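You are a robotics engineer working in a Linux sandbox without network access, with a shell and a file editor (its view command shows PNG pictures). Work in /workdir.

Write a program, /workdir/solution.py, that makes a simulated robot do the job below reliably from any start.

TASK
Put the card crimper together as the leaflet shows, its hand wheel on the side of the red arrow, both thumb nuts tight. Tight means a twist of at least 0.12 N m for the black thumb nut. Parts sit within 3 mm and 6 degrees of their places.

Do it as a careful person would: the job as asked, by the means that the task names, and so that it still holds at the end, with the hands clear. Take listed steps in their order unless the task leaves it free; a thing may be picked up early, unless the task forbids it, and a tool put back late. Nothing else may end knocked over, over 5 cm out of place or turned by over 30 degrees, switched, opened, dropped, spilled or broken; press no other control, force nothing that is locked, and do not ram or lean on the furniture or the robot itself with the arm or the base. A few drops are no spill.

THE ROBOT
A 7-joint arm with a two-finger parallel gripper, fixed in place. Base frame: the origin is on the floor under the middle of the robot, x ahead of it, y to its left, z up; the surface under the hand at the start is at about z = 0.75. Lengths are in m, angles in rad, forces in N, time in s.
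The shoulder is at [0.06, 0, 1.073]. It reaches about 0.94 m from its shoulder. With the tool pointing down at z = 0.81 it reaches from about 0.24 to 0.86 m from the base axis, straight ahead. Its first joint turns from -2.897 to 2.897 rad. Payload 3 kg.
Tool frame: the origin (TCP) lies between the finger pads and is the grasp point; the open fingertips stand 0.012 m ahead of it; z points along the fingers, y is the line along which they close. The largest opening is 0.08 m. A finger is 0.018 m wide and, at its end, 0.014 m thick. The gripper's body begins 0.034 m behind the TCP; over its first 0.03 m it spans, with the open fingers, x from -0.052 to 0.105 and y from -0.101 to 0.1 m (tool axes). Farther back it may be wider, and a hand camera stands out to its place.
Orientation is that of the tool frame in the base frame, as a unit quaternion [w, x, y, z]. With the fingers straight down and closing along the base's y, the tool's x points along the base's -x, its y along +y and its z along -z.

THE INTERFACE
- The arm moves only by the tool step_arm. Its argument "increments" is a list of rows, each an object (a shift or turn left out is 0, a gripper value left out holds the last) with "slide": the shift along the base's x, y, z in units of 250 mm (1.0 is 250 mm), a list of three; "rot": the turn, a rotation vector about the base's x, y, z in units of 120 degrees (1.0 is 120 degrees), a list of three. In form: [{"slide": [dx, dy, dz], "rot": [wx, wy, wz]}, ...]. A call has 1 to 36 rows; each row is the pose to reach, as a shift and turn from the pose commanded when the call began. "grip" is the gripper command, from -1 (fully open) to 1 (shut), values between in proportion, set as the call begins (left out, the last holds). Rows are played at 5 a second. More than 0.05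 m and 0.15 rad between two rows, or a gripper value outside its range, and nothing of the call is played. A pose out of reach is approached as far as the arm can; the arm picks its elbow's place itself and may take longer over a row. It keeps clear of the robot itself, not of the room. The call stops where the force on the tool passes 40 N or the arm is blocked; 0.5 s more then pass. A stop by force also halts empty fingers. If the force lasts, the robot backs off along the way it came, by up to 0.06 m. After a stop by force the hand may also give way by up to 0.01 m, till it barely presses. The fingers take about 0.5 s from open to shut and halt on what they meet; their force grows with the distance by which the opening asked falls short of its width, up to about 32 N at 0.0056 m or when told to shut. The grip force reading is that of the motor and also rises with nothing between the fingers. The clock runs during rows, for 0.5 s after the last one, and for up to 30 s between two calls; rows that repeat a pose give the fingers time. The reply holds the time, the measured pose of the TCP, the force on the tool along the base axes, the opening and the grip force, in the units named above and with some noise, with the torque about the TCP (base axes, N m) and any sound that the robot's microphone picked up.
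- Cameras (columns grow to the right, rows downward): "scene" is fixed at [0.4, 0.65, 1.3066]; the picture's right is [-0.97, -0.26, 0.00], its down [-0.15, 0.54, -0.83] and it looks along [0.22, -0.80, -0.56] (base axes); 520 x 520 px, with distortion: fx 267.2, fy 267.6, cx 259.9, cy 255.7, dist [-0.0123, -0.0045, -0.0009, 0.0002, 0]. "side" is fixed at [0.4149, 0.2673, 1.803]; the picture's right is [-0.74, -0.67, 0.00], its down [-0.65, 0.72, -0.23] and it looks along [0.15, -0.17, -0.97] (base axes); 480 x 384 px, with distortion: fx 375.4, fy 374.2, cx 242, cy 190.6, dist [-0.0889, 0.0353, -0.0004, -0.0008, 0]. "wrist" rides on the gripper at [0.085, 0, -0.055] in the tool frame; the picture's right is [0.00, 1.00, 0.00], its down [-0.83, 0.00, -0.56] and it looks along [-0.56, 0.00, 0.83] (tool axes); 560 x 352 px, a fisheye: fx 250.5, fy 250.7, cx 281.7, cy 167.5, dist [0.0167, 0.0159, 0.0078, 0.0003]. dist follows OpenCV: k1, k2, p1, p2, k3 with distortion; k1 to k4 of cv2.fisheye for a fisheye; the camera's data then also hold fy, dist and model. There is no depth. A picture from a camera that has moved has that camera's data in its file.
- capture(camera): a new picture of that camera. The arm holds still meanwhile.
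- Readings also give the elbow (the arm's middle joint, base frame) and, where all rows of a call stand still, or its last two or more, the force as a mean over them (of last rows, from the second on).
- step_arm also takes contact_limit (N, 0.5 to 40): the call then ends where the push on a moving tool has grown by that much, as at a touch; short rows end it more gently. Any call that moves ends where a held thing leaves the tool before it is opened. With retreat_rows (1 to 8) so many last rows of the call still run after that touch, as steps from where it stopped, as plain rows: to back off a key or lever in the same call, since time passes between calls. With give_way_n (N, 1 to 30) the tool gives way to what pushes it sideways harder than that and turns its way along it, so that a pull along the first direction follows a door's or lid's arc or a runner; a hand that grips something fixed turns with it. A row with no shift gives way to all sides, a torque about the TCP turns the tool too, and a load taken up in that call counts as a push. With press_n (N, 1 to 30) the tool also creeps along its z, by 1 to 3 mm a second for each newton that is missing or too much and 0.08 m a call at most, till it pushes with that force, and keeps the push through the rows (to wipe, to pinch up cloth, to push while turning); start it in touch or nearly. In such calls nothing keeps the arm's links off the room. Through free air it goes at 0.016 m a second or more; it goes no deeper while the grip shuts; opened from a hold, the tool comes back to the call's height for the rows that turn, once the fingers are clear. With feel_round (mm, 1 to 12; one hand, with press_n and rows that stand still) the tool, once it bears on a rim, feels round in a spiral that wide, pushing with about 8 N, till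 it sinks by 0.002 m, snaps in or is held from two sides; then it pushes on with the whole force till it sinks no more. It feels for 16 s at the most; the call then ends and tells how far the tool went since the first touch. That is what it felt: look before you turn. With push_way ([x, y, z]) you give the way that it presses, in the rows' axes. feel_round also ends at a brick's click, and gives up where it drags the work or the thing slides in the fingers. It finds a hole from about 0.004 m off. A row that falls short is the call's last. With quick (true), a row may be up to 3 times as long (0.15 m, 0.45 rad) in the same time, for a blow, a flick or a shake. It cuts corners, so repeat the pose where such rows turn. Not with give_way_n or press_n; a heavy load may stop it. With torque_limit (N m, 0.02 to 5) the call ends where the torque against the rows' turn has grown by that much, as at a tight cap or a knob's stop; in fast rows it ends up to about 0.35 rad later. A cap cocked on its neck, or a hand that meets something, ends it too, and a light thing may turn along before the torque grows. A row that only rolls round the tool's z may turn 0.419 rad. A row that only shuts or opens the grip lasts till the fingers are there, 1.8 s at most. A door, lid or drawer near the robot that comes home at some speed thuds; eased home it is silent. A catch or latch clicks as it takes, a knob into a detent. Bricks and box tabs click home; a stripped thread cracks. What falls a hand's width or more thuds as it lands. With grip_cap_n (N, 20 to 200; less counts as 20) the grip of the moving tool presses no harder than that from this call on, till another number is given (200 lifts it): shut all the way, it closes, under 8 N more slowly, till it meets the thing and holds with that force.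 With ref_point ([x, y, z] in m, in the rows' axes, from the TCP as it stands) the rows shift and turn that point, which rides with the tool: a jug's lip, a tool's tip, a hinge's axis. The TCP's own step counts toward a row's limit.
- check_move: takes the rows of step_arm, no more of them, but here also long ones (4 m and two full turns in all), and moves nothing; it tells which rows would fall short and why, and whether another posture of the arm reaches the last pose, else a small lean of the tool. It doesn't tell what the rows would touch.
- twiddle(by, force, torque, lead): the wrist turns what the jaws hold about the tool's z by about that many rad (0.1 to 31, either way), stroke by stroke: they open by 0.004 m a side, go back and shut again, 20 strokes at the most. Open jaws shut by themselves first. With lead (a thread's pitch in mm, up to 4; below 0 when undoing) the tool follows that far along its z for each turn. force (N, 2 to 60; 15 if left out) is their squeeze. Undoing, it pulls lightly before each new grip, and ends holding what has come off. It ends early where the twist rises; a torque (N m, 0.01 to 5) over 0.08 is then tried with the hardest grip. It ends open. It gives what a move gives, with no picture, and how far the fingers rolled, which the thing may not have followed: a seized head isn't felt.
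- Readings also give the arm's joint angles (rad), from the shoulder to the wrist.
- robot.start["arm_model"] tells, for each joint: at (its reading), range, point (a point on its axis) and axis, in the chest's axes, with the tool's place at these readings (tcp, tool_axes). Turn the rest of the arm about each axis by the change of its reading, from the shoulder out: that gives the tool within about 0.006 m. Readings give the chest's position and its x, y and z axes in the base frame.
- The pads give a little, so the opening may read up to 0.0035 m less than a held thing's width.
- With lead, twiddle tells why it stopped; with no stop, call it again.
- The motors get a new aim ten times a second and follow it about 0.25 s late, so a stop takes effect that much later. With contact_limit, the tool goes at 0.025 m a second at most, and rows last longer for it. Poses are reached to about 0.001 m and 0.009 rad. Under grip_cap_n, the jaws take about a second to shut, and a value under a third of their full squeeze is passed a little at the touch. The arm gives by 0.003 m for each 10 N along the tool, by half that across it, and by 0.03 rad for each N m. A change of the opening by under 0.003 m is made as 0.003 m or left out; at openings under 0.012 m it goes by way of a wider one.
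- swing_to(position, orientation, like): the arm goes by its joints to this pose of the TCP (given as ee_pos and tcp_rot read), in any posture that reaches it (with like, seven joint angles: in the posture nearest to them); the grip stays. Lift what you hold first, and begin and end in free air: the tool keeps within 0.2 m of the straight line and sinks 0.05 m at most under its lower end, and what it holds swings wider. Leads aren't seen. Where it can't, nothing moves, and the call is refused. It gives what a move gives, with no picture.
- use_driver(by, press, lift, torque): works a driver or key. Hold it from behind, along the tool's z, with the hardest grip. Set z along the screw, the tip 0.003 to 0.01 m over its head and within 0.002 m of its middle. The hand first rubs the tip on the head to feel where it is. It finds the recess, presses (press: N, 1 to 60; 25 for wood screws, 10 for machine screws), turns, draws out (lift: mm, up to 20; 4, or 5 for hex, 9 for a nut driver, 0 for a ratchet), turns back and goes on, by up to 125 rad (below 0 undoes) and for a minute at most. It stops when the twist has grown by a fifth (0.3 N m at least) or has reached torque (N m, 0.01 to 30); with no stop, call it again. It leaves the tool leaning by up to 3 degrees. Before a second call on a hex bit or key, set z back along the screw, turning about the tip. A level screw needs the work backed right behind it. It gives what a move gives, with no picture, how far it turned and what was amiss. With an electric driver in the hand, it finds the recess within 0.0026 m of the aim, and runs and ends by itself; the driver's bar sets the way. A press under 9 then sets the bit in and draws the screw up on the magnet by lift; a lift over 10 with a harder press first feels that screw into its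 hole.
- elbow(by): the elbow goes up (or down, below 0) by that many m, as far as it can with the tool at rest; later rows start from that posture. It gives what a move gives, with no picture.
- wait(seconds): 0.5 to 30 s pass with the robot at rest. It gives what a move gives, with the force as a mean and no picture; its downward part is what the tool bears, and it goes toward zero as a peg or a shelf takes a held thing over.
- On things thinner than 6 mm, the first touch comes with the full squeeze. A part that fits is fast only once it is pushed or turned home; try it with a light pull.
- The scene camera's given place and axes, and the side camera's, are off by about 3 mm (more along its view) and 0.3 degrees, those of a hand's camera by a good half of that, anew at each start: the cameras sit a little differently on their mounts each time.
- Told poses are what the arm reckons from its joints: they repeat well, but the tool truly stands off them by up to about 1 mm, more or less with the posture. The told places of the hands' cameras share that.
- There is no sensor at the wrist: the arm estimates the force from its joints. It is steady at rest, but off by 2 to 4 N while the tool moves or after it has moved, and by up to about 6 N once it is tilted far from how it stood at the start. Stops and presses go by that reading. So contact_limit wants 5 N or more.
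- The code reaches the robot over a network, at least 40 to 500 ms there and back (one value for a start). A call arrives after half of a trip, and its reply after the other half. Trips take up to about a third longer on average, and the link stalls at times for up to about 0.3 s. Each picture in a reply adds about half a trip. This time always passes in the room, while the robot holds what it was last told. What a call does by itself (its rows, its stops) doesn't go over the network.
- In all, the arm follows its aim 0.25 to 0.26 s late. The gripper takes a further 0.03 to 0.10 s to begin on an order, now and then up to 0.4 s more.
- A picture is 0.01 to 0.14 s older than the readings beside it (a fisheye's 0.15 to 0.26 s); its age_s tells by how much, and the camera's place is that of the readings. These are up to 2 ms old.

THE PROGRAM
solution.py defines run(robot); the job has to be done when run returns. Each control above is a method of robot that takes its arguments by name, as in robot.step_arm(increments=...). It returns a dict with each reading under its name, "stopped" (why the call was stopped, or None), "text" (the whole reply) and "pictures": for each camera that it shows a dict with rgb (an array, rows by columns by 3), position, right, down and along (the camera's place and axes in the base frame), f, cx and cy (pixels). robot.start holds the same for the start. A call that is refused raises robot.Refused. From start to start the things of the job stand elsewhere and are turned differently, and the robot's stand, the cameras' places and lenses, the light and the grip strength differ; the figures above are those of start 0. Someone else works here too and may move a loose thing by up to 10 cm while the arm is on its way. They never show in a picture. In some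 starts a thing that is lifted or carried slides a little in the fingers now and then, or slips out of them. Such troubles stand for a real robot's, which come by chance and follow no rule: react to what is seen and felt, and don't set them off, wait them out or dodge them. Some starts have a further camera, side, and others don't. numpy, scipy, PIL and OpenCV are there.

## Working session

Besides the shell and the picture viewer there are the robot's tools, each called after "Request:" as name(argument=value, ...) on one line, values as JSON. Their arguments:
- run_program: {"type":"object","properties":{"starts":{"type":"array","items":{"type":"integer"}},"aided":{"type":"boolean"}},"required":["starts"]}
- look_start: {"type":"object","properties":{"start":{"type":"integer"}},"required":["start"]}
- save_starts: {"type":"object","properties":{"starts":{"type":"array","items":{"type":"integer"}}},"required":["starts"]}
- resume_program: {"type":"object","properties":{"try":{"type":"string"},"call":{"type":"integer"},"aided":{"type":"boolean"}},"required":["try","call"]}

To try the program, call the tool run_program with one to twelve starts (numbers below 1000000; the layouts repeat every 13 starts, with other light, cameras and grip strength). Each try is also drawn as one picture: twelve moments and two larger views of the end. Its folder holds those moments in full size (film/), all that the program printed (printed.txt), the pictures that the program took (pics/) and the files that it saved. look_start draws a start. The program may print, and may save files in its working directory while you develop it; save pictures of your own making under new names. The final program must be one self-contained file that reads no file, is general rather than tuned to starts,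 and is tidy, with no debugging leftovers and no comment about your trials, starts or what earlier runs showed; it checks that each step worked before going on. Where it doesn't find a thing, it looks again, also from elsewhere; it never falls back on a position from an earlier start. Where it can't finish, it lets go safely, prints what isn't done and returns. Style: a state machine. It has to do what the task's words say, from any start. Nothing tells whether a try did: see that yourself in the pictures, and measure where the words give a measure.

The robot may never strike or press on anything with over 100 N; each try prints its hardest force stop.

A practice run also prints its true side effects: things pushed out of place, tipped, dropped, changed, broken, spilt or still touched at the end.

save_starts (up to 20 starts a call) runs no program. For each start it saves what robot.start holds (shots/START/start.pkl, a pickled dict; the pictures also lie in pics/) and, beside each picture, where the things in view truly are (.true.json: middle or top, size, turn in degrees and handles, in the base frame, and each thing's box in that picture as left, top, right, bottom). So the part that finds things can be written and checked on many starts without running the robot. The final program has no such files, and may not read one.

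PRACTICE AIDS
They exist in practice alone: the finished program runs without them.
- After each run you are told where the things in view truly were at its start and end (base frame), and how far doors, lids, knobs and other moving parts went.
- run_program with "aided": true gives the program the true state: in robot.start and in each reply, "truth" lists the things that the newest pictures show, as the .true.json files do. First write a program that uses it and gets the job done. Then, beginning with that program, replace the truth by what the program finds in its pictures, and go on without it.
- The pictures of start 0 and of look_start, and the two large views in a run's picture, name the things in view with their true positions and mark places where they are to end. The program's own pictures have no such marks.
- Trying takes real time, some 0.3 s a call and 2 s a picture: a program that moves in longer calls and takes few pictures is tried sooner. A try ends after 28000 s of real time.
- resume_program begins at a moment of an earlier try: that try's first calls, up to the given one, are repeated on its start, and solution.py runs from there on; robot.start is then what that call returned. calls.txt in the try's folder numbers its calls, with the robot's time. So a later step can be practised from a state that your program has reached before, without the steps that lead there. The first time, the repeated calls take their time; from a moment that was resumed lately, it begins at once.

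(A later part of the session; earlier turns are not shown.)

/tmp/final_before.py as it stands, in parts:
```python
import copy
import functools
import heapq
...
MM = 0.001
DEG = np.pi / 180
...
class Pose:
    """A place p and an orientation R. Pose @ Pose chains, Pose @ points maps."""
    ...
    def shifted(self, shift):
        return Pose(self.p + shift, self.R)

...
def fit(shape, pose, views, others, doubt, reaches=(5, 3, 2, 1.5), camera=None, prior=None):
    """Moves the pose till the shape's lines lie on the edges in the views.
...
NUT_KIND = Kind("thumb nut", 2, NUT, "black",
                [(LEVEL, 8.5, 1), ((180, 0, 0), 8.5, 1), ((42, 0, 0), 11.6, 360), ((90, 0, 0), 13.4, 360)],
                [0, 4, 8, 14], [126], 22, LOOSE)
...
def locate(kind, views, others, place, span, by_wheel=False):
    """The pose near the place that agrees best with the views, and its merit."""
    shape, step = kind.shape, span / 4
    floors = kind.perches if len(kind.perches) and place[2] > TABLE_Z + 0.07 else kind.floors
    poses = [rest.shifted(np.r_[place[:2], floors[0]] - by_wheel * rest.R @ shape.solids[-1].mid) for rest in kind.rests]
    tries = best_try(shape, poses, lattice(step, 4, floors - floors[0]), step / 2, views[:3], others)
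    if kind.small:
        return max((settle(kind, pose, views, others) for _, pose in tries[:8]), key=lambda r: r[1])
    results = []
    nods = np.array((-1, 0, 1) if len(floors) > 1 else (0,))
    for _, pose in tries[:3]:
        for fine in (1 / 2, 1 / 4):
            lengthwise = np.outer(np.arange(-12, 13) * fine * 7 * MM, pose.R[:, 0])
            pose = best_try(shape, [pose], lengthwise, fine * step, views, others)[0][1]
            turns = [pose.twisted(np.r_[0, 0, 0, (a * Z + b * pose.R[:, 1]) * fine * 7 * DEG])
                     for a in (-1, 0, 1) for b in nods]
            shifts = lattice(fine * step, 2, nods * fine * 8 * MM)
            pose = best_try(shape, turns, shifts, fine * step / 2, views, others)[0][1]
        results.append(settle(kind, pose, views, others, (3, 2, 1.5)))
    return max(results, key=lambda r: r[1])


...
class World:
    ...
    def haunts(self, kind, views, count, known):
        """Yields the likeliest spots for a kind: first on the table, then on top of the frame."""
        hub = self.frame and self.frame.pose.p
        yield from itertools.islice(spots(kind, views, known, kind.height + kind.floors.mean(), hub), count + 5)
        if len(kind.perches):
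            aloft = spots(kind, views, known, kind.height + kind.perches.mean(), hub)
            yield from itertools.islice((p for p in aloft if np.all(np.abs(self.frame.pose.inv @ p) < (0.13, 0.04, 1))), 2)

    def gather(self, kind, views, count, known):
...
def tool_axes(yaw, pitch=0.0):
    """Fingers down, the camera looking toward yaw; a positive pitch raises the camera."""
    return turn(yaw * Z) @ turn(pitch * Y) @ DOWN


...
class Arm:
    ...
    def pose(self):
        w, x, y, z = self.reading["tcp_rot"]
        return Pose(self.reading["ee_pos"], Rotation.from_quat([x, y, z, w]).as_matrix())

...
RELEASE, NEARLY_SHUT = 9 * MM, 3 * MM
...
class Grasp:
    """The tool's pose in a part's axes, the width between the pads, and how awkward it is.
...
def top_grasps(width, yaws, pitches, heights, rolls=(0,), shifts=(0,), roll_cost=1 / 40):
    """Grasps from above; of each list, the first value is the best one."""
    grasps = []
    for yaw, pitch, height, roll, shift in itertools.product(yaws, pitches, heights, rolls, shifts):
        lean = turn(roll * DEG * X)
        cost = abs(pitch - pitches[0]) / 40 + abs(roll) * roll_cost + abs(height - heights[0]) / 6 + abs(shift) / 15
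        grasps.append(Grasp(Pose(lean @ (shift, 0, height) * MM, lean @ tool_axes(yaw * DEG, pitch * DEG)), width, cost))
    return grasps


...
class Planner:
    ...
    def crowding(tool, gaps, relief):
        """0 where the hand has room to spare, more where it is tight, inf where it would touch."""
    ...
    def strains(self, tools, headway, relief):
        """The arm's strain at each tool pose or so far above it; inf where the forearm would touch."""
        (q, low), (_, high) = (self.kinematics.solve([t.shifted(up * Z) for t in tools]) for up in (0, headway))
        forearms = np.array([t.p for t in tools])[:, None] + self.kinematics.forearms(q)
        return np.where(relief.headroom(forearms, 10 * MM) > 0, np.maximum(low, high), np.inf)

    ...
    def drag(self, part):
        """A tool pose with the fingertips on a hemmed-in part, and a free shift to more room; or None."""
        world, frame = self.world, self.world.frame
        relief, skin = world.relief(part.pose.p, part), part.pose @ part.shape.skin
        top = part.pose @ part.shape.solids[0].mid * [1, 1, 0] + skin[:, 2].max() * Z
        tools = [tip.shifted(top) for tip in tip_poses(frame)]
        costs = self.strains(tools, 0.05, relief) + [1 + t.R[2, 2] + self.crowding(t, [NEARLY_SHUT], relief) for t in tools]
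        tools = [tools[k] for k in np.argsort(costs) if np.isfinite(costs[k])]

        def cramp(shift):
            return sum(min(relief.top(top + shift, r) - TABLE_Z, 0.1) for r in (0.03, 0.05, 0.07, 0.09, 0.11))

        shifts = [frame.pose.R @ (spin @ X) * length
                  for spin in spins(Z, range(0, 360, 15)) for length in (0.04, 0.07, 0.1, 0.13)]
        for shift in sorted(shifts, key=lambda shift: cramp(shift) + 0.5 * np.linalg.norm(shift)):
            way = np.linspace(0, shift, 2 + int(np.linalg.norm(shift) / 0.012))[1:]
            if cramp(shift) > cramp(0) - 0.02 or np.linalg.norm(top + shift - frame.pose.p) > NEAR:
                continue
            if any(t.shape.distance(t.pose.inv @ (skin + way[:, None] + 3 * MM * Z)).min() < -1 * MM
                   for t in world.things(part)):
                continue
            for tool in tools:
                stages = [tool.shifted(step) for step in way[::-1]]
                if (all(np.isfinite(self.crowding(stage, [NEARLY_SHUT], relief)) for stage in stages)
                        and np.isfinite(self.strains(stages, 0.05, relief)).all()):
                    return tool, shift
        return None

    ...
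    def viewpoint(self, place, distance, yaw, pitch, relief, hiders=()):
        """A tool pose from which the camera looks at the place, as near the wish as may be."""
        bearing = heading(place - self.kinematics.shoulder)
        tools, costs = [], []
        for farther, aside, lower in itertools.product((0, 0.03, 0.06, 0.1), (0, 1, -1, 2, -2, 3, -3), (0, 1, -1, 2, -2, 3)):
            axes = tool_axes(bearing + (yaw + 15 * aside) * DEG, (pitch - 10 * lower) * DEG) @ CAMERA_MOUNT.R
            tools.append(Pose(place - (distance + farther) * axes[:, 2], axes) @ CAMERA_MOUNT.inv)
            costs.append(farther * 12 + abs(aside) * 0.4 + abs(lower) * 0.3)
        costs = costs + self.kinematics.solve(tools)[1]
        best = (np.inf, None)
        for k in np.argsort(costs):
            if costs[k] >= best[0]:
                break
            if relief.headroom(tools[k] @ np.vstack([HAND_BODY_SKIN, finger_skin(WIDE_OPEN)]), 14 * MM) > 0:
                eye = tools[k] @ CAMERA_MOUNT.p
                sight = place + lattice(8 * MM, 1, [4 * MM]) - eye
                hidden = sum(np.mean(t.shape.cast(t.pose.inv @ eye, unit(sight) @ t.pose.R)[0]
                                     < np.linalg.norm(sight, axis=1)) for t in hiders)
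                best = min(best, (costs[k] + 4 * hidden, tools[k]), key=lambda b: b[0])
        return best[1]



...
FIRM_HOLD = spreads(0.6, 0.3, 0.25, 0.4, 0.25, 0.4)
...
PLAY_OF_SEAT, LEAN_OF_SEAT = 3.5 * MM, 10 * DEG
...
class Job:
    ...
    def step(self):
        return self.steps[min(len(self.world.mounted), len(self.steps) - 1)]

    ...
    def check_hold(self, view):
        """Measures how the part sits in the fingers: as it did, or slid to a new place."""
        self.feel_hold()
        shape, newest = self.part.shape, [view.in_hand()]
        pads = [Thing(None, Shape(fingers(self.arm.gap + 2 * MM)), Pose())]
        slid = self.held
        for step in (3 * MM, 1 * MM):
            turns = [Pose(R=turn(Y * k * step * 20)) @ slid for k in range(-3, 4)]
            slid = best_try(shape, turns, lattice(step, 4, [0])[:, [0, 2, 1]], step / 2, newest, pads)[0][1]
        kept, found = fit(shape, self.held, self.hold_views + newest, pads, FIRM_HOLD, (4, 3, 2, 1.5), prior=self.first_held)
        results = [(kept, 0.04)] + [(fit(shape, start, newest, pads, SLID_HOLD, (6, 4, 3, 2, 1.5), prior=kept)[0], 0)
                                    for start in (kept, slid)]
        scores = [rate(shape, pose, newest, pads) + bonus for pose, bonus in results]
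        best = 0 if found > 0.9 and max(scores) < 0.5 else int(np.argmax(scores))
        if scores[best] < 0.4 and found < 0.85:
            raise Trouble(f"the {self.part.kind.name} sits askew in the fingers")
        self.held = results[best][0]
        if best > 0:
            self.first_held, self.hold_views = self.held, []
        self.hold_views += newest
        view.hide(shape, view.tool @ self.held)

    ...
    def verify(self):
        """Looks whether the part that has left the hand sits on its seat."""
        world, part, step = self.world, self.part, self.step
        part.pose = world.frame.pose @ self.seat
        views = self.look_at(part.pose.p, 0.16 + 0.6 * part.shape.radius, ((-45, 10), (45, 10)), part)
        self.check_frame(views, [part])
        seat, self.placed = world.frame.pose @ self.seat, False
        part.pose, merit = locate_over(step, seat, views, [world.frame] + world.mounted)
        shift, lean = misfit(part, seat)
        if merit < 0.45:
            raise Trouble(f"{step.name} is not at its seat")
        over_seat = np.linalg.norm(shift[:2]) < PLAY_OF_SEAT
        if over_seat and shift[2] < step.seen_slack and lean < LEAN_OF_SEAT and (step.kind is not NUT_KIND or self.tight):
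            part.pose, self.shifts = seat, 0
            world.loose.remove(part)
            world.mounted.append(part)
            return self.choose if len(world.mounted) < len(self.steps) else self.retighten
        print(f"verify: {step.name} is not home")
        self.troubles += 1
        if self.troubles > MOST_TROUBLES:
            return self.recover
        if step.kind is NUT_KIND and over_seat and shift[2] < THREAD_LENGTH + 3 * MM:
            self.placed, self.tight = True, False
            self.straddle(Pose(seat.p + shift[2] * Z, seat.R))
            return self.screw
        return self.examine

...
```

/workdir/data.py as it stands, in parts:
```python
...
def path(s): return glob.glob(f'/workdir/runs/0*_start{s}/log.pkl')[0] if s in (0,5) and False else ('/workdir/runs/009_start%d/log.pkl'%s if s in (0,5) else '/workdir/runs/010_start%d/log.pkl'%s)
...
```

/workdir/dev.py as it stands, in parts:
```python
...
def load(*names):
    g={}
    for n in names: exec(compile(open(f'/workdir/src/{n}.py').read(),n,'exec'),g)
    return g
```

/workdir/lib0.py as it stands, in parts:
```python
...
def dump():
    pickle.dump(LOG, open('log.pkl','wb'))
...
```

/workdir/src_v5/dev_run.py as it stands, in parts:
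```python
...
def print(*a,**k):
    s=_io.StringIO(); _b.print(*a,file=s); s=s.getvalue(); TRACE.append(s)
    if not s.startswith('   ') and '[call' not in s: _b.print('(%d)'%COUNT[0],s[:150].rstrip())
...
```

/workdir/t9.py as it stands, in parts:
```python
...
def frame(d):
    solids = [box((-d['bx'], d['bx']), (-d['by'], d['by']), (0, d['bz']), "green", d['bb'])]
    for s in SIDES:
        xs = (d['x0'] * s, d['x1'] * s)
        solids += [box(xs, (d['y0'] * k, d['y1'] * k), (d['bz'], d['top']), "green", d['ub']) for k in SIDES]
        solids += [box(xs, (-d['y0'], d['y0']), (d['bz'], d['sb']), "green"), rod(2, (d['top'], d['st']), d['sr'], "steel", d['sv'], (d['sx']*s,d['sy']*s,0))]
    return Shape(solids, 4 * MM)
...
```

```bash
cd /workdir && python3 - <<'EOF'
import re
def sub(f,a,b):
    s=open(f).read(); assert s.count(a)==1,(f,a); open(f,'w').write(s.replace(a,b))
sub('src/m0_geom.py','import copy\n','''"""Puts the card crimper together: hand wheel roller, plain roller, two brass blocks, bridge, two thumb nuts.

All things are found by fitting their shapes to pictures of the wrist camera. Each part is measured again
in the fingers, lowered onto its seat by feel and looked at before the next one is taken.
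"""

import copy
''')
sub('src/m2b_find.py','''    poses = [rest.shifted(np.r_[place[:2], floors[0]] - by_wheel * rest.R @ shape.solids[-1].mid) for rest in kind.rests]
''','''    poses = [rest.shifted(np.r_[place[:2], floors[0]] - by_wheel * rest.R @ shape.solids[-1].mid)
             for rest in kind.rests]
''')
sub('src/m2c_world.py','''            yield from itertools.islice((p for p in aloft if np.all(np.abs(self.frame.pose.inv @ p) < (0.13, 0.04, 1))), 2)
''','''            yield from itertools.islice(
                (p for p in aloft if np.all(np.abs(self.frame.pose.inv @ p) < (0.13, 0.04, 1))), 2)
''')
sub('src/m4_plan.py','''        grasps.append(Grasp(Pose(lean @ (shift, 0, height) * MM, lean @ tool_axes(yaw * DEG, pitch * DEG)), width, cost))
''','''        grasps.append(Grasp(Pose(lean @ (shift, 0, height) * MM, lean @ tool_axes(yaw * DEG, pitch * DEG)),
                            width, cost))
''')
sub('src/m4_plan.py','''        costs = self.strains(tools, 0.05, relief) + [1 + t.R[2, 2] + self.crowding(t, [NEARLY_SHUT], relief) for t in tools]
''','''        costs = (self.strains(tools, 0.05, relief)
                 + [1 + t.R[2, 2] + self.crowding(t, [NEARLY_SHUT], relief) for t in tools])
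''')
sub('src/m4_plan.py','''        for farther, aside, lower in itertools.product((0, 0.03, 0.06, 0.1), (0, 1, -1, 2, -2, 3, -3), (0, 1, -1, 2, -2, 3)):
''','''        for farther, aside, lower in itertools.product((0, 0.03, 0.06, 0.1), (0, 1, -1, 2, -2, 3, -3),
                                                       (0, 1, -1, 2, -2, 3)):
''')
sub('src/m5_job.py','''        kept, found = fit(shape, self.held, self.hold_views + newest, pads, FIRM_HOLD, (4, 3, 2, 1.5), prior=self.first_held)
''','''        kept, found = fit(shape, self.held, self.hold_views + newest, pads, FIRM_HOLD, (4, 3, 2, 1.5),
                          prior=self.first_held)
''')
sub('src/m5_job.py','''        if over_seat and shift[2] < step.seen_slack and lean < LEAN_OF_SEAT and (step.kind is not NUT_KIND or self.tight):
''','''        if (over_seat and shift[2] < step.seen_slack and lean < LEAN_OF_SEAT
                and (step.kind is not NUT_KIND or self.tight)):
''')
s=open('src/m4_plan.py').read(); open('src/m4_plan.py','w').write(s.rstrip('\n')+'\n')
EOF
./final.sh; python3 - <<'EOF'
import ast
a=ast.parse(open('/tmp/final_before.py').read()); b=ast.parse(open('/workdir/solution.py').read())
b.body=b.body[1:]
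print('same AST apart from docstring:',ast.dump(a)==ast.dump(b))
EOF
awk 'length > 120' solution.py | wc -l; grep -n "print(" solution.py; cp -r src src_v6; cp solution.py final_v6.py; md5sum solution.py
```

```text
same AST apart from docstring: True
0
1487:                print(f"{state.__name__}: {trouble}")
1825:        print(f"verify: {step.name} is not home")
1854:            print("The crimper is together and both thumb nuts are tight.")
1857:            print("Not done: " + ", ".join(left + ["the last check of the thumb nuts"]))
6c273524c3a7c43c832cbf61c709c4bd  solution.py
```

Request:
run_program(starts=[166,167,168,169,170,171,172,173,174,175,176,177])

```text
start 166: the program ran to its end; ended at 871 s after 285 calls; force stops 0; side effects: none; picture: runs/027_start166/film.png
truly, at the start (base frame, m): crimper frame middle [0.545, 0.117, 0.82], turned 91.0 degrees; hand wheel roller middle [0.714, 0.413, 0.785], turned -94.0 degrees; plain roller middle [0.631, 0.43, 0.785], turned -94.0 degrees; brass pressure block middle [0.587, -0.136, 0.773], turned 141.0 degrees; brass pressure block middle [0.762, -0.113, 0.765], turned 78.0 degrees; crimper bridge middle [0.702, -0.138, 0.771], turned -89.0 degrees; black thumb nut middle [0.638, -0.021, 0.761], turned 19.0 degrees; black thumb nut middle [0.62, -0.188, 0.766], turned -129.0 degrees; roller cradle middle [0.672, 0.417, 0.769], turned -94.0 degrees
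truly, at the end (base frame, m): crimper frame middle [0.544, 0.117, 0.82], turned 91.0 degrees; hand wheel roller middle [0.544, 0.128, 0.794], turned 91.0 degrees; plain roller middle [0.545, 0.117, 0.83], turned -89.0 degrees; brass pressure block middle [0.543, 0.188, 0.851], turned -89.0 degrees; brass pressure block middle [0.546, 0.047, 0.851], turned 91.0 degrees; crimper bridge middle [0.545, 0.118, 0.871], turned -89.0 degrees; black thumb nut middle [0.565, 0.048, 0.885], turned -96.0 degrees; black thumb nut middle [0.524, 0.187, 0.885], turned 122.0 degrees; roller cradle middle [0.672, 0.417, 0.769], turned -94.0 degrees
The crimper is together and both thumb nuts are tight.

start 167: the program ran to its end; ended at 930 s after 301 calls; force stops 0; side effects: none; picture: runs/027_start167/film.png
truly, at the start (base frame, m): crimper frame middle [0.61, 0.1, 0.82], turned 102.0 degrees; hand wheel roller middle [0.708, 0.39, 0.785], turned -89.0 degrees; plain roller middle [0.624, 0.399, 0.785], turned -89.0 degrees; brass pressure block middle [0.546, -0.155, 0.759], turned 69.0 degrees; brass pressure block middle [0.681, -0.323, 0.759], turned 10.0 degrees; crimper bridge middle [0.707, -0.174, 0.771], turned -92.0 degrees; black thumb nut middle [0.629, -0.145, 0.766], turned -165.0 degrees; black thumb nut middle [0.589, -0.254, 0.766], turned -122.0 degrees; roller cradle middle [0.666, 0.39, 0.769], turned -89.0 degrees
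truly, at the end (base frame, m): crimper frame middle [0.609, 0.1, 0.82], turned 100.0 degrees; hand wheel roller middle [0.607, 0.11, 0.794], turned 101.0 degrees; plain roller middle [0.609, 0.1, 0.83], turned -80.0 degrees; brass pressure block middle [0.621, 0.032, 0.851], turned -80.0 degrees; brass pressure block middle [0.597, 0.169, 0.851], turned -80.0 degrees; crimper bridge middle [0.608, 0.101, 0.871], turned -80.0 degrees; black thumb nut middle [0.64, 0.034, 0.885], turned 144.0 degrees; black thumb nut middle [0.578, 0.166, 0.885], turned -13.0 degrees; roller cradle middle [0.666, 0.39, 0.769], turned -89.0 degrees; crimper leaflet middle [0.882, -0.015, 0.883], turned -94.0 degrees
The crimper is together and both thumb nuts are tight.

start 168: the program ran to its end; ended at 787 s after 262 calls; force stops 0; side effects: none; picture: runs/027_start168/film.png
truly, at the start (base frame, m): crimper frame middle [0.381, 0.458, 0.82], turned 82.0 degrees; hand wheel roller middle [0.33, 0.769, 0.785], turned -35.0 degrees; plain roller middle [0.134, 0.608, 0.768], turned 141.0 degrees; brass pressure block middle [0.71, 0.3, 0.773], turned -159.0 degrees; brass pressure block middle [0.594, 0.454, 0.773], turned 105.0 degrees; crimper bridge middle [0.704, 0.402, 0.771], turned -55.0 degrees; black thumb nut middle [0.614, 0.393, 0.766], turned 162.0 degrees; black thumb nut middle [0.666, 0.282, 0.766], turned 71.0 degrees
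truly, at the end (base frame, m): crimper frame middle [0.379, 0.458, 0.82], turned 83.0 degrees; hand wheel roller middle [0.38, 0.469, 0.794], turned 83.0 degrees; plain roller middle [0.379, 0.459, 0.83], turned 83.0 degrees; brass pressure block middle [0.387, 0.528, 0.851], turned -98.0 degrees; brass pressure block middle [0.369, 0.388, 0.85], turned -97.0 degrees; crimper bridge middle [0.378, 0.458, 0.871], turned -97.0 degrees; black thumb nut middle [0.369, 0.53, 0.885], turned -131.0 degrees; black thumb nut middle [0.388, 0.386, 0.885], turned 77.0 degrees; roller cradle middle [0.306, 0.735, 0.769], turned -35.0 degrees; crimper leaflet middle [0.568, 0.792, 0.883], turned -42.0 degrees; bridge board middle [0.671, 0.379, 0.758], turned -55.0 degrees
The crimper is together and both thumb nuts are tight.

start 169: the program ran to its end; ended at 891 s after 301 calls; force stops 0; side effects: none; picture: runs/027_start169/film.png
truly, at the start (base frame, m): crimper frame middle [0.638, 0.068, 0.82], turned -9.0 degrees; hand wheel roller middle [0.758, 0.336, 0.785], turned -100.0 degrees; plain roller middle [0.619, 0.357, 0.774], turned -10.0 degrees; brass pressure block middle [0.684, -0.278, 0.773], turned 71.0 degrees; brass pressure block middle [0.723, -0.125, 0.773], turned -106.0 degrees; crimper bridge middle [0.778, -0.213, 0.771], turned -92.0 degrees; black thumb nut middle [0.626, -0.221, 0.758], turned 98.0 degrees; black thumb nut middle [0.659, -0.055, 0.758], turned -74.0 degrees
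truly, at the end (base frame, m): crimper frame middle [0.638, 0.068, 0.82], turned -9.0 degrees; hand wheel roller middle [0.649, 0.066, 0.794], turned -9.0 degrees; plain roller middle [0.639, 0.069, 0.83], turned -9.0 degrees; brass pressure block middle [0.707, 0.057, 0.851], turned 171.0 degrees; brass pressure block middle [0.569, 0.079, 0.851], turned -9.0 degrees; crimper bridge middle [0.638, 0.067, 0.871], turned 171.0 degrees; black thumb nut middle [0.566, 0.061, 0.885], turned -162.0 degrees; black thumb nut middle [0.71, 0.076, 0.885], turned -19.0 degrees; crimper leaflet middle [0.929, 0.185, 0.883], turned -91.0 degrees; roller cradle middle [0.717, 0.344, 0.769], turned -100.0 degrees; bridge board middle [0.738, -0.212, 0.758], turned -92.0 degrees
examine: the brass block is not where it was seen
The crimper is together and both thumb nuts are tight.

start 170: the program ran to its end; ended at 998 s after 337 calls; force stops 0; side effects: none; picture: runs/027_start170/film.png
truly, at the start (base frame, m): crimper frame middle [0.474, -0.396, 0.82], turned -66.0 degrees; hand wheel roller middle [0.811, -0.214, 0.776], turned -8.0 degrees; plain roller middle [0.7, -0.113, 0.776], turned -128.0 degrees; brass pressure block middle [0.339, -0.549, 0.773], turned -140.0 degrees; brass pressure block middle [0.319, -0.591, 0.773], turned 140.0 degrees; crimper bridge middle [0.383, -0.626, 0.771], turned -132.0 degrees; black thumb nut middle [0.377, -0.506, 0.766], turned -132.0 degrees; black thumb nut middle [0.239, -0.594, 0.762], turned -175.0 degrees; bridge board middle [0.353, -0.6, 0.758], turned -132.0 degrees
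truly, at the end (base frame, m): crimper frame middle [0.473, -0.396, 0.82], turned -66.0 degrees; hand wheel roller middle [0.478, -0.407, 0.794], turned -66.0 degrees; plain roller middle [0.474, -0.396, 0.83], turned -66.0 degrees; brass pressure block middle [0.502, -0.46, 0.851], turned -66.0 degrees; brass pressure block middle [0.445, -0.332, 0.851], turned -66.0 degrees; crimper bridge middle [0.473, -0.396, 0.871], turned -66.0 degrees; black thumb nut middle [0.519, -0.452, 0.885], turned 76.0 degrees; black thumb nut middle [0.428, -0.339, 0.885], turned -52.0 degrees; crimper leaflet middle [0.638, -0.66, 0.883], turned -138.0 degrees; bridge board middle [0.353, -0.6, 0.758], turned -132.0 degrees; roller cradle middle [0.721, -0.189, 0.769], turned -142.0 degrees
align: stopped in row 5: the held thing left the tool; the commanded pose is now the measured one
The crimper is together and both thumb nuts are tight.

start 171: the program ran to its end; ended at 896 s after 284 calls; force stops 0; side effects: none; picture: runs/027_start171/film.png
truly, at the start (base frame, m): crimper frame middle [0.64, 0.005, 0.82], turned -151.0 degrees; hand wheel roller middle [0.752, 0.358, 0.776], turned 47.0 degrees; plain roller middle [0.627, 0.309, 0.785], turned -92.0 degrees; brass pressure block middle [0.577, -0.259, 0.765], turned -82.0 degrees; brass pressure block middle [0.623, -0.248, 0.773], turned -82.0 degrees; crimper bridge middle [0.708, -0.22, 0.771], turned -90.0 degrees; black thumb nut middle [0.607, -0.142, 0.766], turned -135.0 degrees; black thumb nut middle [0.623, -0.305, 0.766], turned -90.0 degrees; bridge board middle [0.668, -0.22, 0.758], turned -90.0 degrees
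truly, at the end (base frame, m): crimper frame middle [0.639, 0.006, 0.82], turned -151.0 degrees; hand wheel roller middle [0.63, 0.0, 0.794], turned -151.0 degrees; plain roller middle [0.64, 0.006, 0.83], turned -151.0 degrees; brass pressure block middle [0.701, 0.041, 0.851], turned 29.0 degrees; brass pressure block middle [0.578, -0.027, 0.851], turned -151.0 degrees; crimper bridge middle [0.639, 0.007, 0.871], turned 30.0 degrees; black thumb nut middle [0.691, 0.057, 0.885], turned 167.0 degrees; black thumb nut middle [0.588, -0.044, 0.885], turned -40.0 degrees; bridge board middle [0.668, -0.22, 0.758], turned -90.0 degrees; crimper leaflet middle [0.924, 0.005, 0.883], turned -92.0 degrees
The crimper is together and both thumb nuts are tight.

start 172: the program ran to its end; ended at 1230 s after 432 calls; force stops 0; side effects: none; picture: runs/027_start172/film.png
truly, at the start (base frame, m): crimper frame middle [0.671, 0.196, 0.82], turned 91.0 degrees; hand wheel roller middle [0.721, 0.463, 0.785], turned -80.0 degrees; plain roller middle [0.598, 0.476, 0.776], turned 155.0 degrees; brass pressure block middle [0.568, -0.031, 0.759], turned -94.0 degrees; brass pressure block middle [0.668, -0.172, 0.773], turned 147.0 degrees; crimper bridge middle [0.727, -0.078, 0.771], turned -92.0 degrees; black thumb nut middle [0.684, 0.052, 0.758], turned 178.0 degrees; black thumb nut middle [0.648, 0.056, 0.763], turned -9.0 degrees
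truly, at the end (base frame, m): crimper frame middle [0.671, 0.196, 0.82], turned 91.0 degrees; hand wheel roller middle [0.671, 0.207, 0.794], turned 91.0 degrees; plain roller middle [0.672, 0.196, 0.83], turned 91.0 degrees; brass pressure block middle [0.672, 0.126, 0.851], turned 91.0 degrees; brass pressure block middle [0.67, 0.266, 0.851], turned -89.0 degrees; crimper bridge middle [0.672, 0.197, 0.871], turned -90.0 degrees; black thumb nut middle [0.651, 0.266, 0.885], turned -160.0 degrees; black thumb nut middle [0.691, 0.126, 0.885], turned 148.0 degrees; roller cradle middle [0.679, 0.457, 0.769], turned -80.0 degrees; crimper leaflet middle [0.933, 0.172, 0.883], turned -91.0 degrees
examine: the brass block is not where it was seen
pick: the brass block has slipped out
The crimper is together and both thumb nuts are tight.

start 173: the program ran to its end; ended at 1051 s after 375 calls; force stops 0; side effects: none; picture: runs/027_start173/film.png
truly, at the start (base frame, m): crimper frame middle [0.565, 0.006, 0.82], turned 169.0 degrees; hand wheel roller middle [0.8, 0.203, 0.771], turned -84.0 degrees; plain roller middle [0.565, 0.244, 0.773], turned 32.0 degrees; brass pressure block middle [0.703, -0.391, 0.765], turned -52.0 degrees; brass pressure block middle [0.61, -0.204, 0.773], turned 114.0 degrees; crimper bridge middle [0.71, -0.25, 0.771], turned -94.0 degrees; black thumb nut middle [0.595, -0.254, 0.766], turned -67.0 degrees; black thumb nut middle [0.616, -0.302, 0.766], turned 80.0 degrees; roller cradle middle [0.667, 0.216, 0.769], turned -90.0 degrees
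truly, at the end (base frame, m): crimper frame middle [0.556, 0.008, 0.82], turned 169.0 degrees; hand wheel roller middle [0.546, 0.01, 0.794], turned 169.0 degrees; plain roller middle [0.556, 0.009, 0.83], turned 169.0 degrees; brass pressure block middle [0.625, -0.005, 0.851], turned -10.0 degrees; brass pressure block middle [0.488, 0.022, 0.851], turned 169.0 degrees; crimper bridge middle [0.557, 0.009, 0.871], turned 169.0 degrees; black thumb nut middle [0.484, 0.003, 0.885], turned -48.0 degrees; black thumb nut middle [0.628, 0.014, 0.885], turned -50.0 degrees; roller cradle middle [0.667, 0.216, 0.769], turned -90.0 degrees; bridge board middle [0.67, -0.247, 0.758], turned -94.0 degrees
insert: the hand wheel roller does not go in
align: the hand wheel roller sits askew in the fingers
align: the hand wheel roller sits askew in the fingers
The crimper is together and both thumb nuts are tight.

start 174: the program ran to its end; ended at 1001 s after 368 calls; force stops 0; side effects: none; picture: runs/027_start174/film.png
truly, at the start (base frame, m): crimper frame middle [0.476, 0.608, 0.82], turned 62.0 degrees; hand wheel roller middle [0.318, 0.842, 0.785], turned -67.0 degrees; plain roller middle [0.223, 0.786, 0.776], turned -100.0 degrees; brass pressure block middle [0.579, 0.337, 0.762], turned 40.0 degrees; brass pressure block middle [0.596, 0.424, 0.773], turned -137.0 degrees; crimper bridge middle [0.656, 0.486, 0.771], turned -45.0 degrees; black thumb nut middle [0.56, 0.498, 0.766], turned -164.0 degrees; black thumb nut middle [0.661, 0.385, 0.766], turned 79.0 degrees
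truly, at the end (base frame, m): crimper frame middle [0.454, 0.579, 0.82], turned 63.0 degrees; hand wheel roller middle [0.459, 0.589, 0.794], turned 62.0 degrees; plain roller middle [0.454, 0.579, 0.83], turned -118.0 degrees; brass pressure block middle [0.422, 0.517, 0.851], turned 63.0 degrees; brass pressure block middle [0.487, 0.641, 0.851], turned -117.0 degrees; crimper bridge middle [0.455, 0.579, 0.871], turned -117.0 degrees; black thumb nut middle [0.438, 0.508, 0.885], turned 4.0 degrees; black thumb nut middle [0.469, 0.65, 0.885], turned 16.0 degrees; crimper leaflet middle [0.642, 0.803, 0.883], turned -44.0 degrees; bridge board middle [0.628, 0.458, 0.758], turned -45.0 degrees; roller cradle middle [0.278, 0.826, 0.769], turned -67.0 degrees
pick: the plain roller has slipped out
The crimper is together and both thumb nuts are tight.

start 175: the program ran to its end; ended at 975 s after 333 calls; force stops 0; side effects: none; picture: runs/027_start175/film.png
truly, at the start (base frame, m): crimper frame middle [0.57, 0.005, 0.82], turned -15.0 degrees; hand wheel roller middle [0.725, 0.233, 0.785], turned -96.0 degrees; plain roller middle [0.642, 0.252, 0.785], turned -96.0 degrees; brass pressure block middle [0.701, -0.151, 0.765], turned 1.0 degrees; brass pressure block middle [0.645, -0.309, 0.773], turned 18.0 degrees; crimper bridge middle [0.712, -0.312, 0.771], turned -111.0 degrees; black thumb nut middle [0.662, -0.203, 0.766], turned -111.0 degrees; black thumb nut middle [0.574, -0.312, 0.76], turned 139.0 degrees; bridge board middle [0.674, -0.298, 0.758], turned -111.0 degrees
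truly, at the end (base frame, m): crimper frame middle [0.57, 0.006, 0.82], turned -15.0 degrees; hand wheel roller middle [0.582, 0.004, 0.794], turned -15.0 degrees; plain roller middle [0.571, 0.007, 0.83], turned -15.0 degrees; brass pressure block middle [0.502, 0.024, 0.851], turned -15.0 degrees; brass pressure block middle [0.638, -0.012, 0.851], turned 165.0 degrees; crimper bridge middle [0.569, 0.006, 0.871], turned 165.0 degrees; black thumb nut middle [0.643, 0.007, 0.885], turned -66.0 degrees; black thumb nut middle [0.498, 0.006, 0.885], turned -91.0 degrees; crimper leaflet middle [0.915, -0.039, 0.883], turned -92.0 degrees; roller cradle middle [0.683, 0.238, 0.769], turned -96.0 degrees; bridge board middle [0.675, -0.299, 0.758], turned -110.0 degrees
insert: the hand wheel roller does not go in
pick: the bridge has slipped out
The crimper is together and both thumb nuts are tight.

start 176: the program ran to its end; ended at 969 s after 306 calls; force stops 0; side effects: none; picture: runs/027_start176/film.png
truly, at the start (base frame, m): crimper frame middle [0.422, 0.475, 0.82], turned -21.0 degrees; hand wheel roller middle [0.329, 0.765, 0.785], turned -57.0 degrees; plain roller middle [0.116, 0.663, 0.768], turned -64.0 degrees; brass pressure block middle [0.676, 0.305, 0.773], turned -54.0 degrees; brass pressure block middle [0.622, 0.262, 0.765], turned 32.0 degrees; crimper bridge middle [0.722, 0.37, 0.771], turned -51.0 degrees; black thumb nut middle [0.607, 0.325, 0.766], turned -51.0 degrees; black thumb nut middle [0.729, 0.269, 0.766], turned 32.0 degrees; bridge board middle [0.69, 0.345, 0.758], turned -51.0 degrees
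truly, at the end (base frame, m): crimper frame middle [0.422, 0.475, 0.82], turned -21.0 degrees; hand wheel roller middle [0.432, 0.471, 0.794], turned -21.0 degrees; plain roller middle [0.422, 0.475, 0.83], turned -21.0 degrees; brass pressure block middle [0.357, 0.5, 0.851], turned -21.0 degrees; brass pressure block middle [0.487, 0.449, 0.851], turned 159.0 degrees; crimper bridge middle [0.421, 0.474, 0.871], turned -21.0 degrees; black thumb nut middle [0.494, 0.467, 0.885], turned -21.0 degrees; black thumb nut middle [0.35, 0.483, 0.885], turned 80.0 degrees; crimper leaflet middle [0.627, 0.745, 0.883], turned -44.0 degrees; bridge board middle [0.691, 0.345, 0.758], turned -51.0 degrees
pick: the bridge has slipped out
The crimper is together and both thumb nuts are tight.

start 177: the program ran to its end; ended at 930 s after 304 calls; force stops 0; side effects: none; picture: runs/027_start177/film.png
truly, at the start (base frame, m): crimper frame middle [0.669, 0.202, 0.82], turned -114.0 degrees; hand wheel roller middle [0.725, 0.45, 0.785], turned -94.0 degrees; plain roller middle [0.595, 0.511, 0.775], turned -180.0 degrees; brass pressure block middle [0.739, -0.188, 0.765], turned -59.0 degrees; brass pressure block middle [0.652, -0.11, 0.773], turned 37.0 degrees; crimper bridge middle [0.708, -0.07, 0.771], turned -90.0 degrees; black thumb nut middle [0.608, 0.055, 0.763], turned 174.0 degrees; black thumb nut middle [0.575, -0.052, 0.76], turned 3.0 degrees; bridge board middle [0.668, -0.07, 0.758], turned -90.0 degrees
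truly, at the end (base frame, m): crimper frame middle [0.669, 0.202, 0.82], turned -114.0 degrees; hand wheel roller middle [0.665, 0.193, 0.794], turned -114.0 degrees; plain roller middle [0.668, 0.202, 0.83], turned 66.0 degrees; brass pressure block middle [0.696, 0.266, 0.851], turned -114.0 degrees; brass pressure block middle [0.64, 0.138, 0.851], turned 66.0 degrees; crimper bridge middle [0.668, 0.202, 0.871], turned -114.0 degrees; black thumb nut middle [0.679, 0.274, 0.885], turned -39.0 degrees; black thumb nut middle [0.658, 0.13, 0.885], turned -22.0 degrees; bridge board middle [0.668, -0.07, 0.758], turned -90.0 degrees; crimper leaflet middle [0.917, 0.267, 0.883], turned -87.0 degrees; roller cradle middle [0.683, 0.454, 0.769], turned -94.0 degrees
The crimper is together and both thumb nuts are tight.
```

View /workdir/runs/027_start173/film.png

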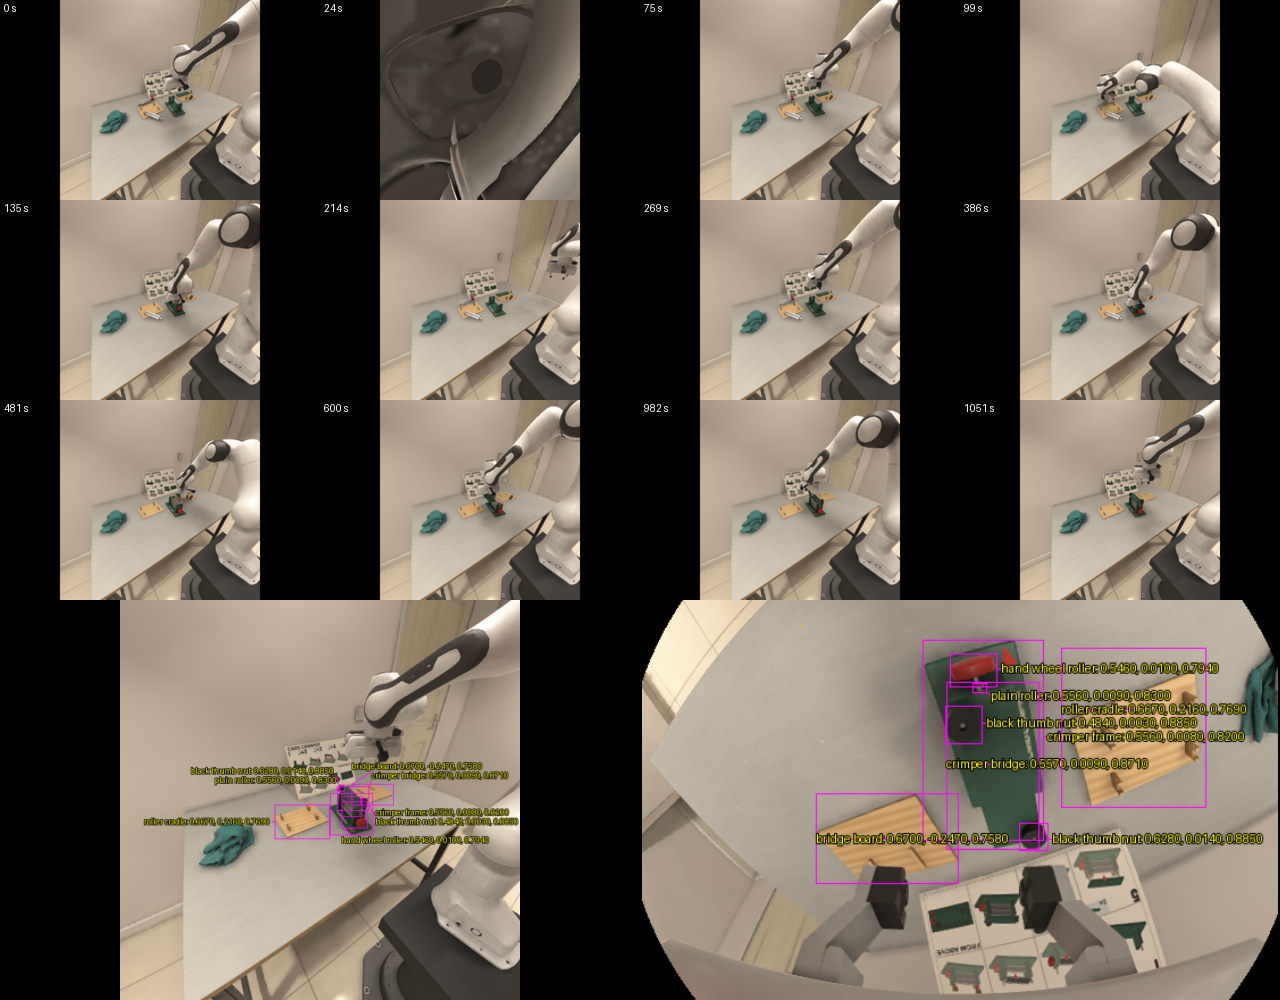

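View /workdir/runs/027_start175/film.png

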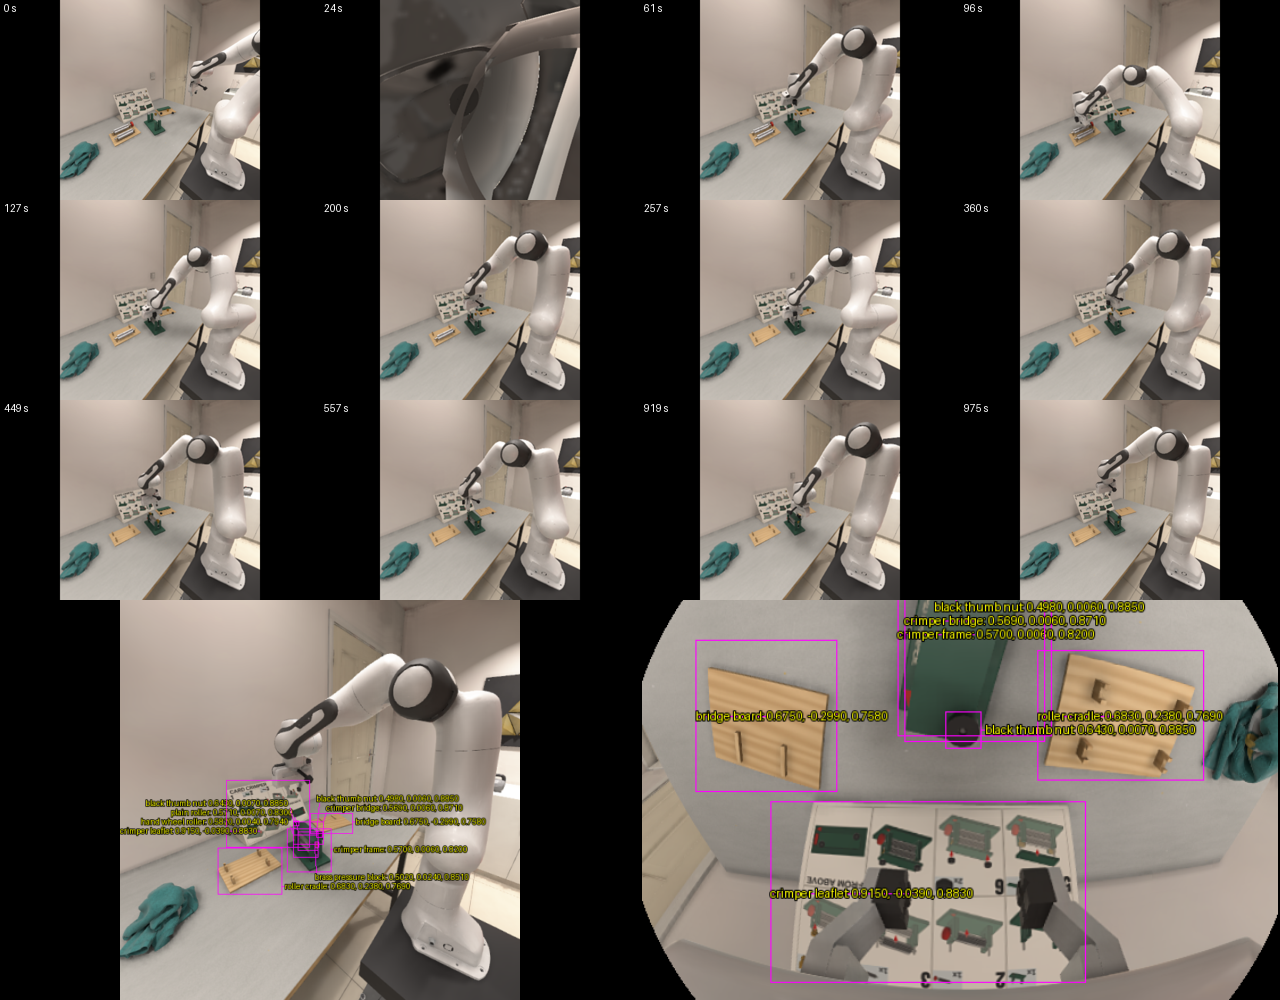

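```bash
cd /workdir; ls runs/027_start173 runs/027_start173/film; ls runs/027_start173/pics | head -5; head -c 1500 runs/027_start173/calls.txt; echo; for s in 166 167 168 169 170 171 172 173 174 175 176 177; do echo "== $s"; grep -n twiddle runs/027_start$s/calls.txt | cut -c1-220; done
```

```text
runs/027_start173:
calls.txt
film
film.png
pics
printed.txt
solution.py

runs/027_start173/film:
00_0s.png
01_24s.png
02_75s.png
03_99s.png
04_135s.png
05_214s.png
06_269s.png
07_386s.png
08_481s.png
09_600s.png
10_982s.png
11_1051s.png
000_scene.json
000_scene.png
000_side.json
000_side.png
000_wrist.json
1 1.3 s step_arm
2 5.4 s step_arm
3 5.5 s capture
4 8.4 s step_arm
5 8.5 s capture
6 11.2 s step_arm
7 11.3 s capture
8 14.0 s step_arm
9 14.1 s capture
10 16.8 s step_arm
11 16.9 s capture
12 19.6 s step_arm
13 19.7 s capture
14 21.6 s swing_to
15 23.8 s step_arm
16 27.5 s step_arm
17 27.6 s capture
18 29.2 s step_arm
19 29.3 s capture
20 31.6 s step_arm
21 31.7 s capture
22 33.4 s step_arm
23 33.5 s capture
24 35.6 s step_arm
25 35.7 s capture
26 37.3 s step_arm
27 37.4 s capture
28 39.7 s step_arm
29 39.8 s capture
30 41.5 s step_arm
31 41.6 s capture
32 43.5 s step_arm
33 44.4 s elbow
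34 47.7 s step_arm
35 47.8 s capture
36 51.5 s step_arm
37 51.6 s capture
38 55.5 s step_arm
39 55.6 s capture
40 59.1 s step_arm
41 59.2 s capture
42 74.8 s step_arm
43 80.0 s step_arm
44 81.8 s step_arm
45 82.0 s capture
46 85.5 s step_arm
47 85.6 s capture
48 89.9 s step_arm
49 92.5 s step_arm
50 95.3 s step_arm
51 95.5 s capture
52 96.7 s step_arm
53 99.1 s step_arm
54 100.5 s step_arm
55 102.3 s step_arm
56 104.0 s step_arm
57 109.4 s step_arm
58 109.5 s capture
59 112.5 s step_arm
60 112.6 s capture
61 114.8 s step_arm
62 118.4 s step_arm
63 118.6 s capture
64 120.0 s step_arm
65 120.8 s step_arm
66 121.6 s step_arm
67 125.3 s step_arm
68 134.8 s step_arm
69 136.1 s step_arm
70 153.1 s step_arm
71 154.2 s step_arm
72 171.2 s step_arm
73 172.8 s wait
74 176.0 s step_arm
75 177.9 s step_arm
76 178.0 s capture
77 179.9 s wait
78 180.9 s step_arm
79 182.4 s step_arm
80 182.4 s capture
81 1
== 166
220:220 480.9 s twiddle
221:221 542.7 s twiddle
222:222 578.7 s twiddle
272:272 735.3 s twiddle
273:273 797.2 s twiddle
274:274 832.1 s twiddle
284:284 866.5 s twiddle
== 167
257:257 571.8 s twiddle
258:258 631.6 s twiddle
259:259 654.9 s twiddle
288:288 764.4 s twiddle
289:289 833.5 s twiddle
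290:290 866.8 s twiddle
300:300 925.4 s twiddle
== 168
218:218 481.8 s twiddle
219:219 559.5 s twiddle
249:249 665.2 s twiddle
250:250 733.0 s twiddle
251:251 754.0 s twiddle
261:261 782.0 s twiddle
== 169
256:256 566.3 s twiddle
257:257 625.8 s twiddle
258:258 649.0 s twiddle
288:288 762.3 s twiddle
289:289 822.0 s twiddle
290:290 854.2 s twiddle
300:300 886.3 s twiddle
== 170
272:272 631.0 s twiddle
273:273 690.6 s twiddle
274:274 714.1 s twiddle
323:323 874.4 s twiddle
324:324 934.9 s twiddle
325:325 958.8 s twiddle
336:336 993.0 s twiddle
== 171
237:237 550.3 s twiddle
238:238 609.9 s twiddle
239:239 643.6 s twiddle
271:271 765.6 s twiddle
272:272 825.0 s twiddle
273:273 858.8 s twiddle
283:283 891.4 s twiddle
== 172
341:341 804.8 s twiddle
342:342 864.4 s twiddle
343:343 888.4 s twiddle
419:419 1109.0 s twiddle
420:420 1169.1 s twiddle
421:421 1191.9 s twiddle
431:431 1224.7 s twiddle
== 173
330:330 730.3 s twiddle
331:331 789.9 s twiddle
332:332 814.1 s twiddle
362:362 922.0 s twiddle
363:363 982.1 s twiddle
364:364 1016.1 s twiddle
374:374 1045.9 s twiddle
== 174
320:320 658.0 s twiddle
321:321 718.6 s twiddle
322:322 750.5 s twiddle
355:355 869.8 s twiddle
356:356 930.9 s twiddle
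357:357 965.6 s twiddle
367:367 996.1 s twiddle
== 175
287:287 629.4 s twiddle
288:288 691.9 s twiddle
289:289 745.0 s twiddle
320:320 858.9 s twiddle
321:321 918.8 s twiddle
322:322 941.8 s twiddle
332:332 970.7 s twiddle
== 176
262:262 623.1 s twiddle
263:263 682.6 s twiddle
264:264 717.5 s twiddle
293:293 835.3 s twiddle
294:294 895.8 s twiddle
295:295 929.6 s twiddle
305:305 963.8 s twiddle
== 177
220:220 492.9 s twiddle
221:221 553.7 s twiddle
222:222 587.7 s twiddle
291:291 800.8 s twiddle
292:292 860.2 s twiddle
293:293 895.0 s twiddle
303:303 925.6 s twiddle
```

```bash
cd /workdir && cat src/dev_run.py; cat b.sh; ls runs | tail -40; ls runs/026_start160; for s in 166 167 168 169 170 171 172 173 174 175 176 177; do python3 - <<EOF
import json,os
d='runs/027_start$s/pics/'
out=[]
for c in('scene','side'):
    if os.path.exists(d+'000_%s.json'%c):
        j=json.load(open(d+'000_%s.json'%c)); out.append((c,[round(x,3) for x in j['position']]))
print($s,$s%13,out)
EOF
done
```

```text
import sys as _sys, io as _io, builtins as _b, pickle as _pickle, time as _time, traceback as _tb
np.set_printoptions(precision=2,suppress=True,linewidth=200,legacy='1.25')
LOG=dict(calls=[],marks=[],fits=[])
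TRACE=[]
def print(*a,**k):
    s=_io.StringIO(); _b.print(*a,file=s); s=s.getvalue(); TRACE.append(s)
    if not s.startswith('   ') and '[call' not in s: _b.print('(%d)'%COUNT[0],s[:150].rstrip())
class LogRobot:
    def __init__(s, robot):
        s.r=robot; s.Refused=robot.Refused; s.start=robot.start; s.n=0
        LOG['start']=s.pack(robot.start)
    def pack(s,r):
        r=dict(r)
        if r.get('pictures'):
            p=dict(r['pictures']['wrist']); p['png']=cv2.imencode('.png',p.pop('rgb'))[1]; r['pictures']={'wrist':p}
        return r
    def __getattr__(s,name):
        f=getattr(s.r,name)
        def g(**kw):
            s.n+=1; COUNT[0]=s.n
            try: r=f(**kw)
            except s.Refused as e:
                LOG['calls'].append((name,kw,str(e))); raise
            LOG['calls'].append((name,kw,s.pack(r)))
            if 't' in r: COUNT[1]=r['t']
            snd=[l for l in r['text'].splitlines() if 'sound' in l.lower() or 'heard' in l.lower()]
            if snd or (r['stopped'] and 'contact_limit' not in kw and name!='twiddle') or 'press_n' in kw: print('   [%d %s]'%(s.n,name),r['stopped'],snd,{k:v for k,v in r.items() if k not in('pictures','truth','text','stopped','elbow','chest position','chest axes','tcp_rot','ee_pos','t','joint angles','gripper_force')})
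            return r
        return g
COUNT=[0,0]; T0=_time.process_time()
def STATE(job,state):
    print('%s [call %d, t %.0f, cpu %.0f]'%(state.__name__.upper(),COUNT[0],COUNT[1],_time.process_time()-T0),job.arm.joints.round(2) if state.__name__ in('pick','align','insert') else '')
Arm.force=property(lambda s: np.array(s.reading["wrist_force"]))
_fit=fit
SHAPES={id(v):k for k,v in list(globals().items()) if isinstance(v,Shape)}
def fit(shape,pose,views,*a,**k):
    p,f=_fit(shape,pose,views,*a,**k)
    LOG['fits'].append((COUNT[0],SHAPES.get(id(shape)),p.p,p.R,f,[(v.n,v.eye.p,v.eye.R) for v in views]))
    return p,f
_look=Job.look
def _l(self):
    v=_look(self); v.n=COUNT[0]; return v
Job.look=_l
_run=run
def run(robot):
    try: _run(LogRobot(robot))
    except Exception: _tb.print_exc(file=_sys.stdout)
    finally:
        _pickle.dump(LOG,open('log.pkl','wb'))
        open('trace.txt','w').write(''.join(TRACE))
#!/bin/bash
cd /workdir; ./build.sh m0_geom m1_parts m2_vision m2b_find m2c_world m3_arm m4_plan m5_job dev_run
023_start140
023_start141
024_start131
024_start6
025_start142
025_start143
025_start144
025_start145
025_start146
025_start147
025_start148
025_start149
025_start150
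025_start151
025_start152
025_start153
026_start154
026_start155
026_start156
026_start157
026_start158
026_start159
026_start160
026_start161
026_start162
026_start163
026_start164
026_start165
027_start166
027_start167
027_start168
027_start169
027_start170
027_start171
027_start172
027_start173
027_start174
027_start175
027_start176
027_start177
calls.txt
film
film.png
log.pkl
pics
printed.txt
solution.py
trace.txt
166 10 [('scene', [0.05, -0.5, 1.467]), ('side', [0.41, 0.082, 1.818])]
167 11 [('scene', [0.4, -0.5, 1.467]), ('side', [0.326, 0.079, 1.82])]
168 12 [('scene', [0.4, 0.65, 1.466]), ('side', [0.031, 0.465, 1.786])]
169 0 [('scene', [0.4, 0.65, 1.466]), ('side', [0.397, 0.363, 1.77])]
170 1 [('scene', [0.22, -0.65, 1.466]), ('side', [0.354, -0.194, 1.833])]
171 2 [('scene', [0.4, 0.65, 1.466]), ('side', [0.416, 0.059, 1.807])]
172 3 [('scene', [0.05, 0.5, 1.306]), ('side', [0.422, 0.229, 1.798])]
173 4 [('scene', [0.05, 0.5, 1.306]), ('side', [0.623, -0.092, 1.811])]
174 5 [('scene', [0.4, 0.65, 1.466]), ('side', [0.337, 0.386, 1.802])]
175 6 [('scene', [0.05, 0.5, 1.306]), ('side', [0.377, -0.057, 1.824])]
176 7 [('scene', [0.05, 0.65, 1.467]), ('side', [0.35, 0.221, 1.832])]
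177 8 [('scene', [0.22, 0.65, 1.466]), ('side', [0.363, 0.396, 1.775])]
```

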